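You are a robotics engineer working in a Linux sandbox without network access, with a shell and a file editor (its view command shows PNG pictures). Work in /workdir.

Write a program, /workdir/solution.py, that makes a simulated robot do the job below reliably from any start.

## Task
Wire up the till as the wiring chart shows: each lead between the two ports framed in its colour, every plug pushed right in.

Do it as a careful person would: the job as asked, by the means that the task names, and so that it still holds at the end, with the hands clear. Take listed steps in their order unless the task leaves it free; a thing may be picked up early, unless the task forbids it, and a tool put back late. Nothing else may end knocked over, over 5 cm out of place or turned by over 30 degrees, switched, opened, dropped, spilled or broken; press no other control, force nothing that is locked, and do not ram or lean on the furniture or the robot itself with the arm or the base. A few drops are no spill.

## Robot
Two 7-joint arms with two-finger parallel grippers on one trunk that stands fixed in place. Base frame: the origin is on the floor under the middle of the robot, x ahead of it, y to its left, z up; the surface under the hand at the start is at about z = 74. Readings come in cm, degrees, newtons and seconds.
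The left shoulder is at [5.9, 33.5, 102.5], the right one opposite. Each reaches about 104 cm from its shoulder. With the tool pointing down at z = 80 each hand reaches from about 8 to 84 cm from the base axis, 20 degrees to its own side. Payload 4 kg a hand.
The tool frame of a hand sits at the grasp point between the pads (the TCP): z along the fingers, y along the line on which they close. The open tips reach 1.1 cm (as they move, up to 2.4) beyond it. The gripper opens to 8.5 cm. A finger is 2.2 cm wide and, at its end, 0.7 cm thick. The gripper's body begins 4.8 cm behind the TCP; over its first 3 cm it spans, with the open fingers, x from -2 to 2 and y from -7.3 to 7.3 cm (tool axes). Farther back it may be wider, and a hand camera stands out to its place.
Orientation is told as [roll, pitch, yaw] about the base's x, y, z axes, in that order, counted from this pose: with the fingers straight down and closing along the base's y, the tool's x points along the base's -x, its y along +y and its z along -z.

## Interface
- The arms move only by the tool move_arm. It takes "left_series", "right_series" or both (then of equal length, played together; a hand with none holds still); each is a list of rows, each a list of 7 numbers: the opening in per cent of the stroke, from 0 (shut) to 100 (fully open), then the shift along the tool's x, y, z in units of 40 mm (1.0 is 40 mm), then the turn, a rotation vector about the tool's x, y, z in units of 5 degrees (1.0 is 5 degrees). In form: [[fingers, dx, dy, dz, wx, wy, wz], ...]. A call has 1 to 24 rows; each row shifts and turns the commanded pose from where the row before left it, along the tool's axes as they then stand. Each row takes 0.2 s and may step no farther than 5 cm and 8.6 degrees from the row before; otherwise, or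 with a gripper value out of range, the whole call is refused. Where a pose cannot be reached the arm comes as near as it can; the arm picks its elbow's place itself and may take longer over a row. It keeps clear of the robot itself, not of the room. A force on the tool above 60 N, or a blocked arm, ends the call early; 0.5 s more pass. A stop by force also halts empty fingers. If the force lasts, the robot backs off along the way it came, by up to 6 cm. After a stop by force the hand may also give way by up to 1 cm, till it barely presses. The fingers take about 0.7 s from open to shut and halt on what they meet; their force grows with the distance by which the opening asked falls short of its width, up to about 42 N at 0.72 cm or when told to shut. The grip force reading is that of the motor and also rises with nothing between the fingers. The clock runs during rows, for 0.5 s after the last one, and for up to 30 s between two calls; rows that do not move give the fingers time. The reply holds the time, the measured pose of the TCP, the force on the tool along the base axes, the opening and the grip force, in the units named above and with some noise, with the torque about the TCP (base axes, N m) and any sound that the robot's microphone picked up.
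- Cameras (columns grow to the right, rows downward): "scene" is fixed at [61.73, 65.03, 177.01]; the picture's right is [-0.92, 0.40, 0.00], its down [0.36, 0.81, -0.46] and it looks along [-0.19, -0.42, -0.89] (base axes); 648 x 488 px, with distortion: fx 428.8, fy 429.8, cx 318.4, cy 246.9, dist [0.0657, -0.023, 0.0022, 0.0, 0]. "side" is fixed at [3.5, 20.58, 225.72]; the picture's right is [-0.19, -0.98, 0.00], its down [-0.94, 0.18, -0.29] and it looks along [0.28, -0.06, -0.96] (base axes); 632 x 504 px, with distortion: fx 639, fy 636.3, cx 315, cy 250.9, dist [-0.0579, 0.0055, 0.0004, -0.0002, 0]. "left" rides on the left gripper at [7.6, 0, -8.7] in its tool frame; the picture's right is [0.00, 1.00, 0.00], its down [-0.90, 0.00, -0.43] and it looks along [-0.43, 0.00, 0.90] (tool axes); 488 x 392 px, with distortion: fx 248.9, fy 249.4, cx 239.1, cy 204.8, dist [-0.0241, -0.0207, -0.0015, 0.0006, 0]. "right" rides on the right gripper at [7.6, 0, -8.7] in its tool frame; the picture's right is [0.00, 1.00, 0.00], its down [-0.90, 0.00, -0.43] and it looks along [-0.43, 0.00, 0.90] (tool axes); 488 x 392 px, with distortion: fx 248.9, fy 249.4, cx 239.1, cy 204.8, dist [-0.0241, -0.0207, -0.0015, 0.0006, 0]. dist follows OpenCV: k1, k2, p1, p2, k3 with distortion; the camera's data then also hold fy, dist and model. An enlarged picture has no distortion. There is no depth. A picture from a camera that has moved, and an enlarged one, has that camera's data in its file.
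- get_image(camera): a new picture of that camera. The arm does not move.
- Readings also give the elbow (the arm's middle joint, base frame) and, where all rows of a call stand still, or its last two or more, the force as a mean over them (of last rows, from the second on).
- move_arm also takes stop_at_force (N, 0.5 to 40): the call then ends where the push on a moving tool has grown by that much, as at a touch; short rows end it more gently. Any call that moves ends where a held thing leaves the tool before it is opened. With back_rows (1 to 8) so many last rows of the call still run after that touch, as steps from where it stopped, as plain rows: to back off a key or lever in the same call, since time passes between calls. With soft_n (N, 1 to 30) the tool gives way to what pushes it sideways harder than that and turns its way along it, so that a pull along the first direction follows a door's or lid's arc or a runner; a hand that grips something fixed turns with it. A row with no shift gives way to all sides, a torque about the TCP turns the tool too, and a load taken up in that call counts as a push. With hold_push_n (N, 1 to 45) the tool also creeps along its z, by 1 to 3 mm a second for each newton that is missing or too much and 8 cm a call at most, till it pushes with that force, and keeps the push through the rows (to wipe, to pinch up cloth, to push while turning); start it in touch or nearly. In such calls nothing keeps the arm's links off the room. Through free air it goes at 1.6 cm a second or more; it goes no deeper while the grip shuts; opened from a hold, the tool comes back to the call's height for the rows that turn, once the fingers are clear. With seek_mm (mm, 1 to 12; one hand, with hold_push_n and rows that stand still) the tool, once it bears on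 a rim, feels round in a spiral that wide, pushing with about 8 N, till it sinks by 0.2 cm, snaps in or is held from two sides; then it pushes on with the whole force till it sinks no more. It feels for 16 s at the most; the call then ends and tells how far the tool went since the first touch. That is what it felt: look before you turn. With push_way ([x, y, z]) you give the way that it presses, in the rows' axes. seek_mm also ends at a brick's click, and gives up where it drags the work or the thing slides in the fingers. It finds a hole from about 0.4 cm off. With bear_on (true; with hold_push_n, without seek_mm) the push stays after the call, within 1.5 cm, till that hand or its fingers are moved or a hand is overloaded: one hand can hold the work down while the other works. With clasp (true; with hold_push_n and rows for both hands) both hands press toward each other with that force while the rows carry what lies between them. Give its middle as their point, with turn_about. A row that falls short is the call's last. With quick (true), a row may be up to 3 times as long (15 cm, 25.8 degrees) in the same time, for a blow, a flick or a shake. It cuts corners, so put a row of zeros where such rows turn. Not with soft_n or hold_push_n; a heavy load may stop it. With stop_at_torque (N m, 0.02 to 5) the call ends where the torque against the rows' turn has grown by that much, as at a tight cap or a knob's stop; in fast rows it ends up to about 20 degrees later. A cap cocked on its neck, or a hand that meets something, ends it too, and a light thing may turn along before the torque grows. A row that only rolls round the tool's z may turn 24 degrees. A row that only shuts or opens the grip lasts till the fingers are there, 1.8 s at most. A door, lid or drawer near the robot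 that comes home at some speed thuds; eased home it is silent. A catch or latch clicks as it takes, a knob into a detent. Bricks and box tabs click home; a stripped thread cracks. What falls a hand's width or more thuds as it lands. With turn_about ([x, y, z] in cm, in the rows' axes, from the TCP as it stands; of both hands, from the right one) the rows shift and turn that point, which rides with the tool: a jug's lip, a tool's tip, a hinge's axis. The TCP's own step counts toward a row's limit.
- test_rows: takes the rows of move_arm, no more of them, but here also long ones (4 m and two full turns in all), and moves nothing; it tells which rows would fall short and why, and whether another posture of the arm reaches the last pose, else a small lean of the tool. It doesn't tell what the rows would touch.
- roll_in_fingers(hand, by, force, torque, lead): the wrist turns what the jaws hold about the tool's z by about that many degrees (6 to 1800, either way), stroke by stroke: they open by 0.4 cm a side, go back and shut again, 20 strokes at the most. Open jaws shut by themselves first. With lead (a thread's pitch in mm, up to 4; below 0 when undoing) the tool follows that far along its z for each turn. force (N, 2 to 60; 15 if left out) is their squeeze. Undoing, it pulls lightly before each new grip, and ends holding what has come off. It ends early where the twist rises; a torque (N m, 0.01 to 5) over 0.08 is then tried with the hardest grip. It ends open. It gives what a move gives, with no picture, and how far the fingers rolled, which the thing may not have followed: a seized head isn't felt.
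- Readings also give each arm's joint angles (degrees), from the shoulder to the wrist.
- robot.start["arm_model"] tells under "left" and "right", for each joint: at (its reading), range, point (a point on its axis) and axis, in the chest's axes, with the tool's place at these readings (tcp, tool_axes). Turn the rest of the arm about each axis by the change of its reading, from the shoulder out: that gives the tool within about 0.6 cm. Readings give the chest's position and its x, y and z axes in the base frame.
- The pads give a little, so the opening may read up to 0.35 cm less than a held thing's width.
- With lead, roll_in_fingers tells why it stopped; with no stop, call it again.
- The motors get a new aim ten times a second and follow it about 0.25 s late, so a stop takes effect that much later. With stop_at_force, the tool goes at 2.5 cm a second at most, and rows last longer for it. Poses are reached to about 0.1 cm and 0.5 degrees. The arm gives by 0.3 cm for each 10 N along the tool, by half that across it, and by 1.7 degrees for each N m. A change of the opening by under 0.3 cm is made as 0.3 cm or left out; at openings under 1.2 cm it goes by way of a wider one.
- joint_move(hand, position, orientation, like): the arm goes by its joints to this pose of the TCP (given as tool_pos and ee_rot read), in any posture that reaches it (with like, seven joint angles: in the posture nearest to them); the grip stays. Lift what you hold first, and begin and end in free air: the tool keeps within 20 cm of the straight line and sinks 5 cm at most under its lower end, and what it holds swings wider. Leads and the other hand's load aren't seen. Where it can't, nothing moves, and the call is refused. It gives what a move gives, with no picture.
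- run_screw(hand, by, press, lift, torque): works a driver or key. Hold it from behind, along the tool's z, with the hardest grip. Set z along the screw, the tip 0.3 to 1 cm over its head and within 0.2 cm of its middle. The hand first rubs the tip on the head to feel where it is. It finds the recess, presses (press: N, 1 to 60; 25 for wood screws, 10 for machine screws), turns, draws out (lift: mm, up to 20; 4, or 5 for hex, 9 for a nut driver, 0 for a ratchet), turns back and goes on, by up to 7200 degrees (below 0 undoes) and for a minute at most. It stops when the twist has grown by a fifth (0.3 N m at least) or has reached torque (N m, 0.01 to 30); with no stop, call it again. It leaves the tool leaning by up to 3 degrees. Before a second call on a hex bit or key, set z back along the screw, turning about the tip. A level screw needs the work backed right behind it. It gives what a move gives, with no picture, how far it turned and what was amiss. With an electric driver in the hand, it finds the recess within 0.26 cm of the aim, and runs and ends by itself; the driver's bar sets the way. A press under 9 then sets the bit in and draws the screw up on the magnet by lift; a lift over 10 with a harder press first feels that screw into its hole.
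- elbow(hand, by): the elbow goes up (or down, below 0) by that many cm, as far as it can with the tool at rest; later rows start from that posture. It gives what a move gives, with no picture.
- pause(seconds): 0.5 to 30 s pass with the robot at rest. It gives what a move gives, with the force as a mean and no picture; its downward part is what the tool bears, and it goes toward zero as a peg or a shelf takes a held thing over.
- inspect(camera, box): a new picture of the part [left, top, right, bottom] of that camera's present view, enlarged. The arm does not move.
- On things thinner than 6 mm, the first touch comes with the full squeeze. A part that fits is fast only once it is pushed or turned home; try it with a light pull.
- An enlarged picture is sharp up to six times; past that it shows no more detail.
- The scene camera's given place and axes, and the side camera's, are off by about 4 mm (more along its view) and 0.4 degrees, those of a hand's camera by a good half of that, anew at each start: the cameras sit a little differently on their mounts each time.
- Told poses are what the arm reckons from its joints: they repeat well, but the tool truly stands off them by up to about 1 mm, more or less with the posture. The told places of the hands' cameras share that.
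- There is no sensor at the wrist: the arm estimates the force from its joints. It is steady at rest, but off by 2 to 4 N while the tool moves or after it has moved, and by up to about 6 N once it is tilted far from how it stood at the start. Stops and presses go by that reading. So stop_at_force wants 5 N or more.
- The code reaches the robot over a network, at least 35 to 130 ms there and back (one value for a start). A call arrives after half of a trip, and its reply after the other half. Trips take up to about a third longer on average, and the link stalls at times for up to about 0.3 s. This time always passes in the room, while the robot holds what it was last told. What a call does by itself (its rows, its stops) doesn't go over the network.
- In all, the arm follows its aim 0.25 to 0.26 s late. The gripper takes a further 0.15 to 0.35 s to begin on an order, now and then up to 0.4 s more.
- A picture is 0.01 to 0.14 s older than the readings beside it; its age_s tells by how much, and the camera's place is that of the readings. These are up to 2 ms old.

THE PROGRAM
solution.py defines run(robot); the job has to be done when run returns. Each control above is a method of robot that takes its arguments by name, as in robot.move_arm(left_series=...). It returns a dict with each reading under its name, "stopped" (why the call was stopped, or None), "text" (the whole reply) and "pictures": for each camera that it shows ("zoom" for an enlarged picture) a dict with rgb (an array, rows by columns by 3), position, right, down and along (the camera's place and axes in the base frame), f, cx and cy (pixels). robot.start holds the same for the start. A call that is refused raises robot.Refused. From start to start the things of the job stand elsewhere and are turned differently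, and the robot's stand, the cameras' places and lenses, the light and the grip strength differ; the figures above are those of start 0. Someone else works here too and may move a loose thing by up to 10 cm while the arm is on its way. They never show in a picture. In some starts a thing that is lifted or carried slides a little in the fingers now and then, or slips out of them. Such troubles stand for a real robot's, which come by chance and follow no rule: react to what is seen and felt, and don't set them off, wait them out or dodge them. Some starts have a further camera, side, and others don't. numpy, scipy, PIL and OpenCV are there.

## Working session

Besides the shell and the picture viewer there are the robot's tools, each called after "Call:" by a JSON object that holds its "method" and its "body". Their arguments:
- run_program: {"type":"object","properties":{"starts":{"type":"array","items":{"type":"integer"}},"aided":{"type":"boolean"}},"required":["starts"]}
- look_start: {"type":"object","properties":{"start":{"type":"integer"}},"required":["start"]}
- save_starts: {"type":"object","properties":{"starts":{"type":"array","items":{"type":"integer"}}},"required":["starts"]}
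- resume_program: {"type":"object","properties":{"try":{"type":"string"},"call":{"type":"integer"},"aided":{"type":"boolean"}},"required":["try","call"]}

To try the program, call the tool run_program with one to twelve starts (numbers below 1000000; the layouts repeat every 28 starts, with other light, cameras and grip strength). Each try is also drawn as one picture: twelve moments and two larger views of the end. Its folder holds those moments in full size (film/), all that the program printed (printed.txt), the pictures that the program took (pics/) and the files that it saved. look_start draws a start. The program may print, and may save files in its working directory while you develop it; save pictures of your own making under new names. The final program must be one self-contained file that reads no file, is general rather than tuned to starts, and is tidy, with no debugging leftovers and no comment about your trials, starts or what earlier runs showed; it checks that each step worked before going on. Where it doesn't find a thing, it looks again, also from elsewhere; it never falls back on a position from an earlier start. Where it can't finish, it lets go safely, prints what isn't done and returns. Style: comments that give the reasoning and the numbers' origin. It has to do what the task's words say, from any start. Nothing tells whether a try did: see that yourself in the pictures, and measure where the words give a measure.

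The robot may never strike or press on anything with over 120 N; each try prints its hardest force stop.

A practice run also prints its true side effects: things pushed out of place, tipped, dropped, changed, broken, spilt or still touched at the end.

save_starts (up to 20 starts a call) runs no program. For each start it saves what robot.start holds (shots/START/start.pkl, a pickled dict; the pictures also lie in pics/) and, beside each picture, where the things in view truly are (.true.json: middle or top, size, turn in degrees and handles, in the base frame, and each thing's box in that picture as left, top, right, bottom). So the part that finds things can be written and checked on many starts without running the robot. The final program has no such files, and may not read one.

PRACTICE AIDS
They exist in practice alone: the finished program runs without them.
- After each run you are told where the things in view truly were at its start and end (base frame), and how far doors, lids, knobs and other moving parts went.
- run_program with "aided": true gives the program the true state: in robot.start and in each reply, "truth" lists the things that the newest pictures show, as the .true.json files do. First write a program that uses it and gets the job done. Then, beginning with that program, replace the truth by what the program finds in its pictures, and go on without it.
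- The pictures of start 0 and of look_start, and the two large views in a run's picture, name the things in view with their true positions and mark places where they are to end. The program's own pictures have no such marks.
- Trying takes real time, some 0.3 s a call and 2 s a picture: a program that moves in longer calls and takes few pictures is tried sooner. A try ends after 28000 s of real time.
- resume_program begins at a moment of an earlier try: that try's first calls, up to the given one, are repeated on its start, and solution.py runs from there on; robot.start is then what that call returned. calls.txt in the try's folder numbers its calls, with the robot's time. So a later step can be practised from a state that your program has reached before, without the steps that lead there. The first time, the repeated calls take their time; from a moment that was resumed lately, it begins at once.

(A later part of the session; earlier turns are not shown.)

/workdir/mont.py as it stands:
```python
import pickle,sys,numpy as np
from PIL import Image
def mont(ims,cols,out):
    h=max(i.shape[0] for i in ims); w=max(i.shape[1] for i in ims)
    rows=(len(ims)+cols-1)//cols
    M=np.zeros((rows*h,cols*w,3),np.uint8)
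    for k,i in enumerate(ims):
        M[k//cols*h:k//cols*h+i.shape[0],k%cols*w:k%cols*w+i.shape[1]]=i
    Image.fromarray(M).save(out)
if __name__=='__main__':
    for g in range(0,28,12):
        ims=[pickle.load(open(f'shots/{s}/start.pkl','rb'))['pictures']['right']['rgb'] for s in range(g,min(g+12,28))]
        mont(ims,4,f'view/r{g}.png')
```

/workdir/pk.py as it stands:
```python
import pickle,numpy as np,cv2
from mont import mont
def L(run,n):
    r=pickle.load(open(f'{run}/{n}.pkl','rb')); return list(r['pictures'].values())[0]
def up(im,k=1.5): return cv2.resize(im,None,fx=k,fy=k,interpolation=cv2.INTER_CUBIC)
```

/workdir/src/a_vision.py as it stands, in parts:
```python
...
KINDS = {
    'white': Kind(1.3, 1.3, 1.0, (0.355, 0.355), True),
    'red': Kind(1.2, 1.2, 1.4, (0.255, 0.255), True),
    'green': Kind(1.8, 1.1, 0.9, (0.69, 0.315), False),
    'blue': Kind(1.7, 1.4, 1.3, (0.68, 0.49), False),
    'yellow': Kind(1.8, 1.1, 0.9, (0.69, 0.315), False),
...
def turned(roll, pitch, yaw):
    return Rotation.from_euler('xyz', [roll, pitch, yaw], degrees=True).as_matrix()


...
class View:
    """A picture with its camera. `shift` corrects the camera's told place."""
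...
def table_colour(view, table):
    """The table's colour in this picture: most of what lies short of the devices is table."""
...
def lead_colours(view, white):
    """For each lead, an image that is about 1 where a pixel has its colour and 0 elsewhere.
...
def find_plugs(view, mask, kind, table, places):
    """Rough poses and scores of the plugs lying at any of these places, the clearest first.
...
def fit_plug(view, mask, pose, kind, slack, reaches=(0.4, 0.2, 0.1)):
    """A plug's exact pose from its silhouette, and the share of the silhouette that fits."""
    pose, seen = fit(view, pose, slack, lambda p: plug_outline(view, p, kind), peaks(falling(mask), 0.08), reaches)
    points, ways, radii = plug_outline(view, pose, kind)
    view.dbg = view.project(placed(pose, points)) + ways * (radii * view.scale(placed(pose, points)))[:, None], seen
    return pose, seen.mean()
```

View /workdir/view/a.png

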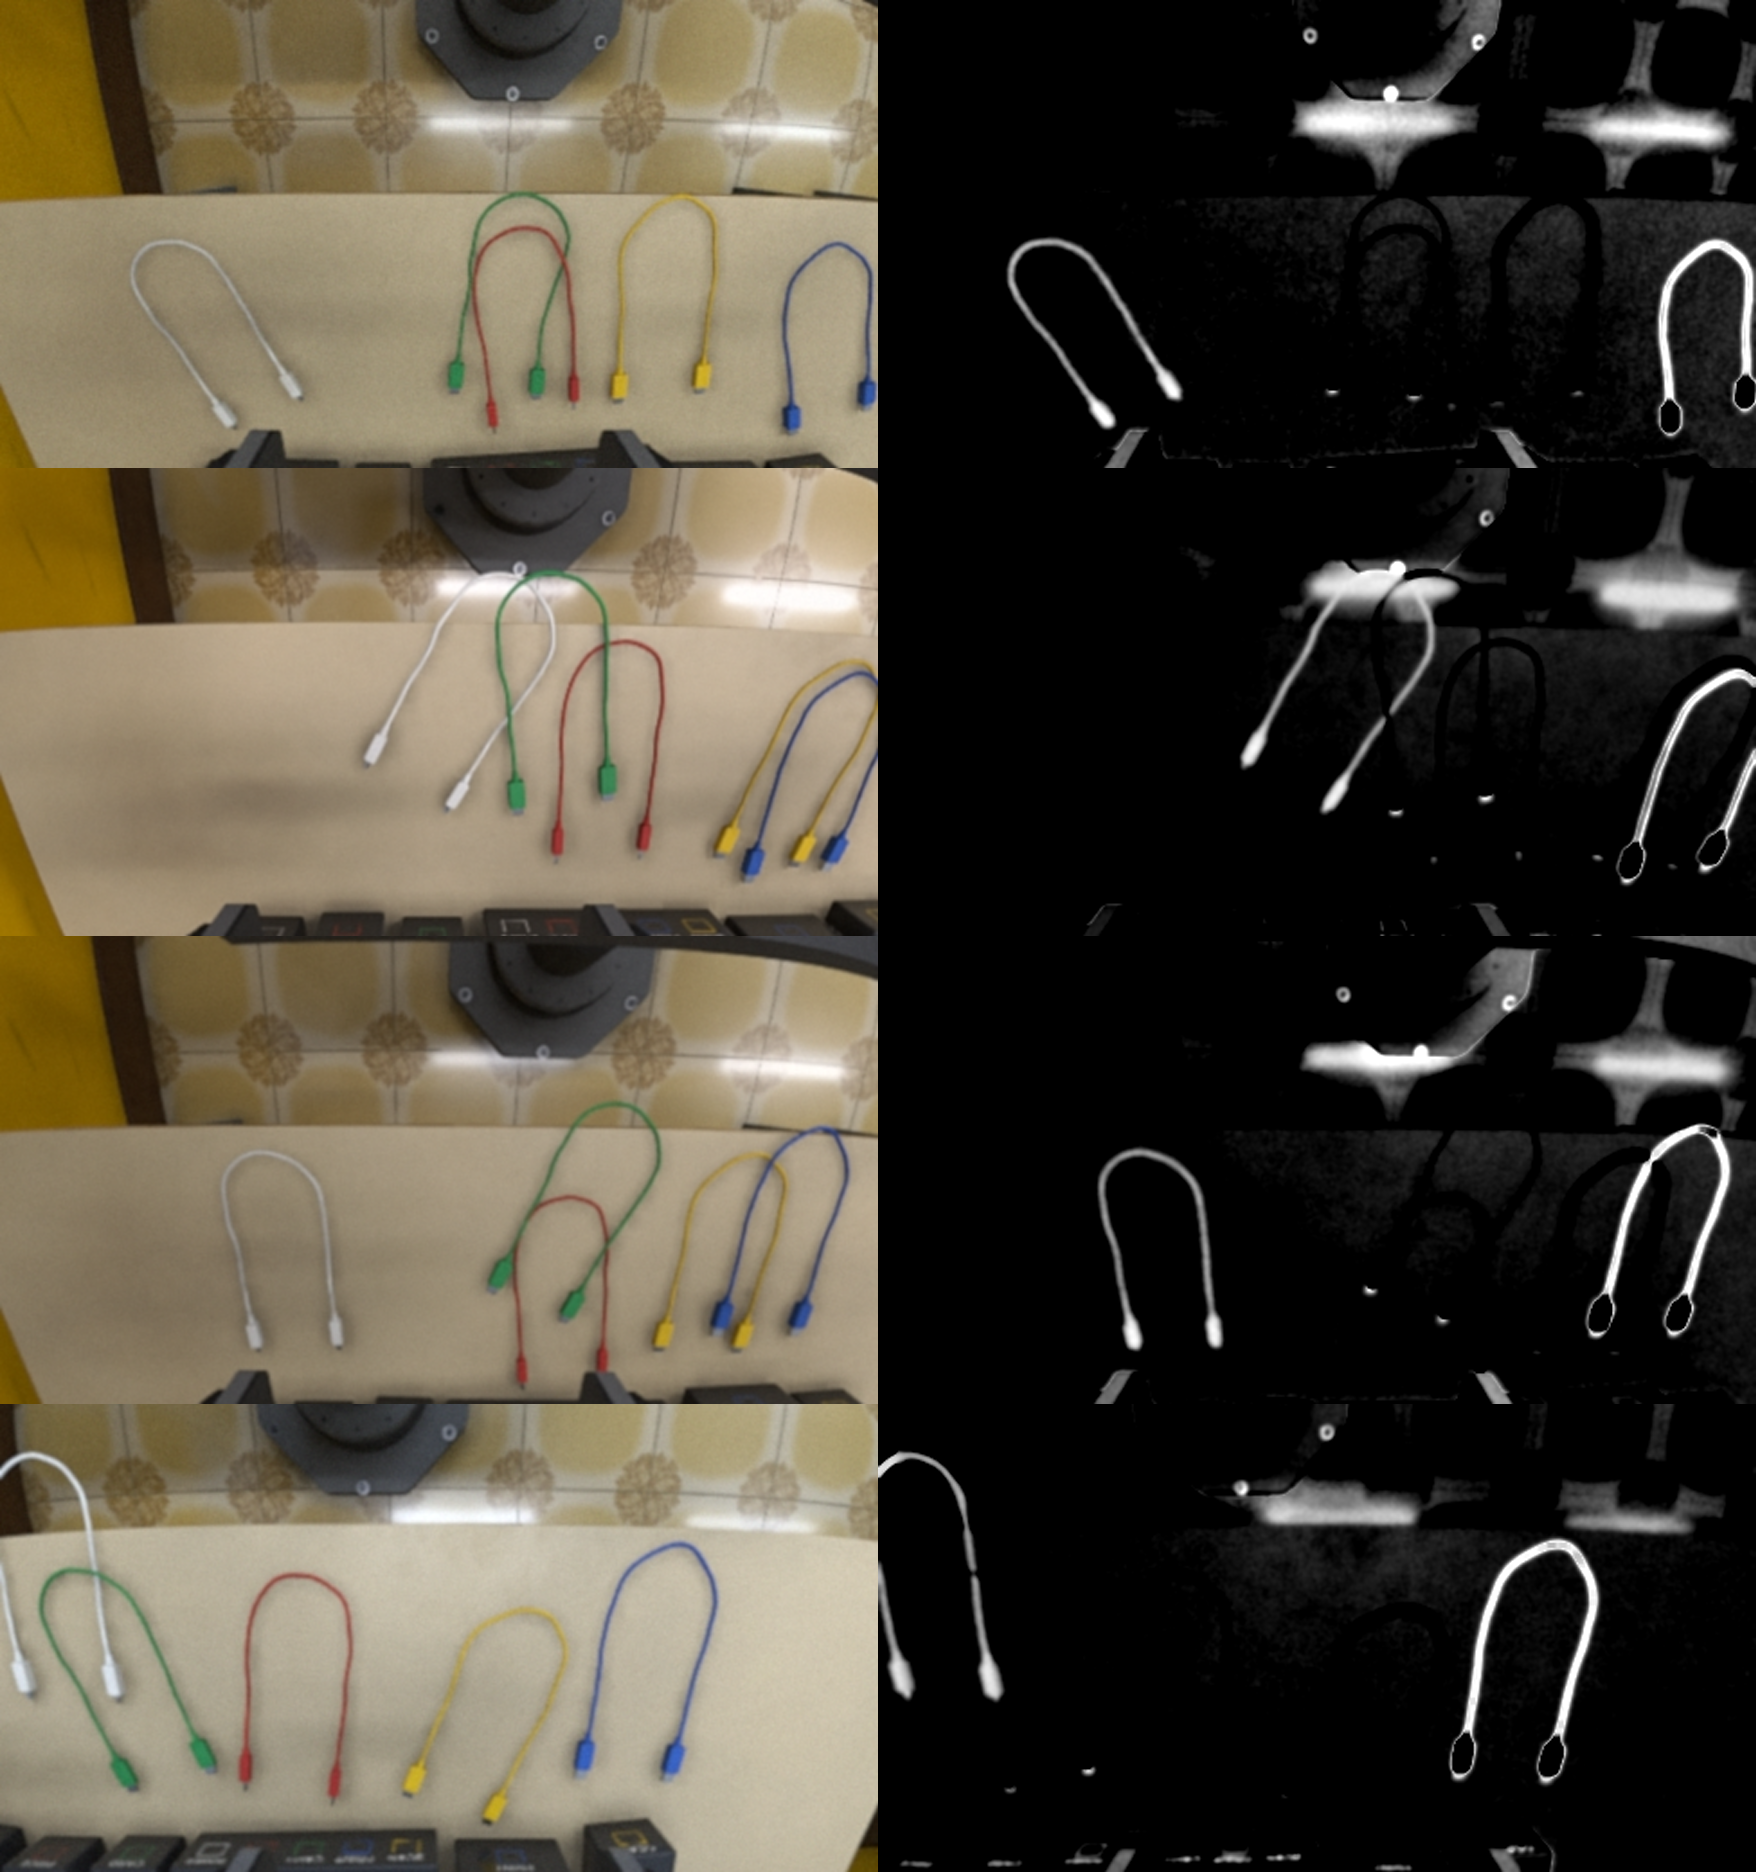

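```bash
cd /workdir; cat > o7.py <<'E'
import sys; sys.path.insert(0,'src')
from a_vision import *
from pk import *
np.set_printoptions(precision=3,suppress=True,linewidth=170)
ims=[]
def draw(v):
    im=v.rgb.astype(np.uint8).copy()
    for p,ok in zip(*v.dbg[:2]): cv2.circle(im,tuple(int(round(x)) for x in p),1,(0,255,255) if ok else (255,0,255),-1)
    return im
sh=np.array([0,0,-.45])
w=table_colour(View(L('runs/005_start0','pre')),74)
for run,n,c in (('005','pre','green'),('005','held0','green'),('004','w_top','white'),('004','w_side','white'),('004','r_top','red'),('004','b_top','blue')):
    v=View(L(f'runs/{run}_start0',n),sh if c!='blue' else sh*.4); ww=table_colour(v,74) if n!='held0' else w; M=lead_colours(v,ww); k=KINDS[c]
    P=np.mgrid[35:54:.15,-45:45:.15].reshape(2,-1).T
    f=find_plugs(v,M[c],k,74,P)
    if not f: print(n,'none'); continue
    p,q=fit_plug(v,M[c],f[0][0],k,(1,1,0,0,0,10)); ims.append(draw(v))
    p2,q2=fit_plug(v,M[c],p,k,(1,1,1,0,10,10))
    print(n,f[0],p,q,p2-p,q2)
    if 'w_' in n: ims.append(np.dstack([M[c]*255]*3).astype(np.uint8))
    if n=='held0': ph,vh=p,v
v=View(L('runs/005_start0','atz'),sh); M=lead_colours(v,w)
Rm=v.axes.T@vh.axes; p=np.r_[v.origin+Rm@(ph[:3]-vh.origin),Rotation.from_matrix(Rm@turned(*ph[3:])).as_euler('xyz',degrees=True)]
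p2,q=fit_plug(v,M['green'],p,KINDS['green'],(1,1,1,0,10,10)); print(p,p2-p,q); ims.append(draw(v))
mont([up(i,1.3) for i in ims],3,'view/a.png')
E
python o7.py
```

```text
pre (array([ 50.391, -10.783,  74.55 ,   0.   ,   0.   ,   6.   ]), np.float32(1.2318057)) [ 49.984 -10.954  74.55    0.      0.      4.66 ] 0.6582278481012658 [ 0.402  0.001 -0.358  0.    -1.245 -0.509] 0.9493670886075949
held0 (array([ 50.85, -11.1 ,  74.55,   0.  ,   0.  ,   0.  ]), np.float32(1.2470614)) [ 50.051 -10.983  74.55    0.      0.      4.763] 0.5189873417721519 [ 0.876 -0.009 -0.505  0.    -6.478 -0.192] 0.7974683544303798
w_top (array([ 50.091, -26.383,  74.65 ,   0.   ,   0.   ,   6.   ]), np.float32(1.1622237)) [ 50.075 -26.58   74.65    0.      0.      3.832] 0.9830508474576272 [-0.013 -0.003  0.173  0.     0.716 -0.001] 0.9830508474576272
w_side (array([ 50.391, -27.017,  74.65 ,   0.   ,   0.   ,  -6.   ]), np.float32(1.0655811)) [ 50.066 -26.165  74.65    0.      0.      3.552] 0.9545454545454546 [ 0.098 -0.377 -0.337  0.     0.789 -0.659] 0.9696969696969697
r_top (array([50.241, -2.267, 74.6  ,  0.   ,  0.   , -6.   ]), np.float32(1.1317898)) [50.519 -2.242 74.6    0.     0.    -6.276] 1.0 [ 0.003 -0.003 -0.34   0.     1.261 -0.013] 1.0
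b_top (array([44.562, 28.851, 74.7  ,  0.   ,  0.   , 24.   ]), np.float32(1.162882)) [44.313 29.027 74.7    0.     0.    26.659] 1.0 [ 0.008  0.006 -0.326  0.     0.115 -0.004] 0.9705882352941176
[52.963  0.016 78.369  0.098 -0.414  1.139] [ 0.42  -0.07  -0.211  0.    -3.551 -1.074] 0.810126582278481
```

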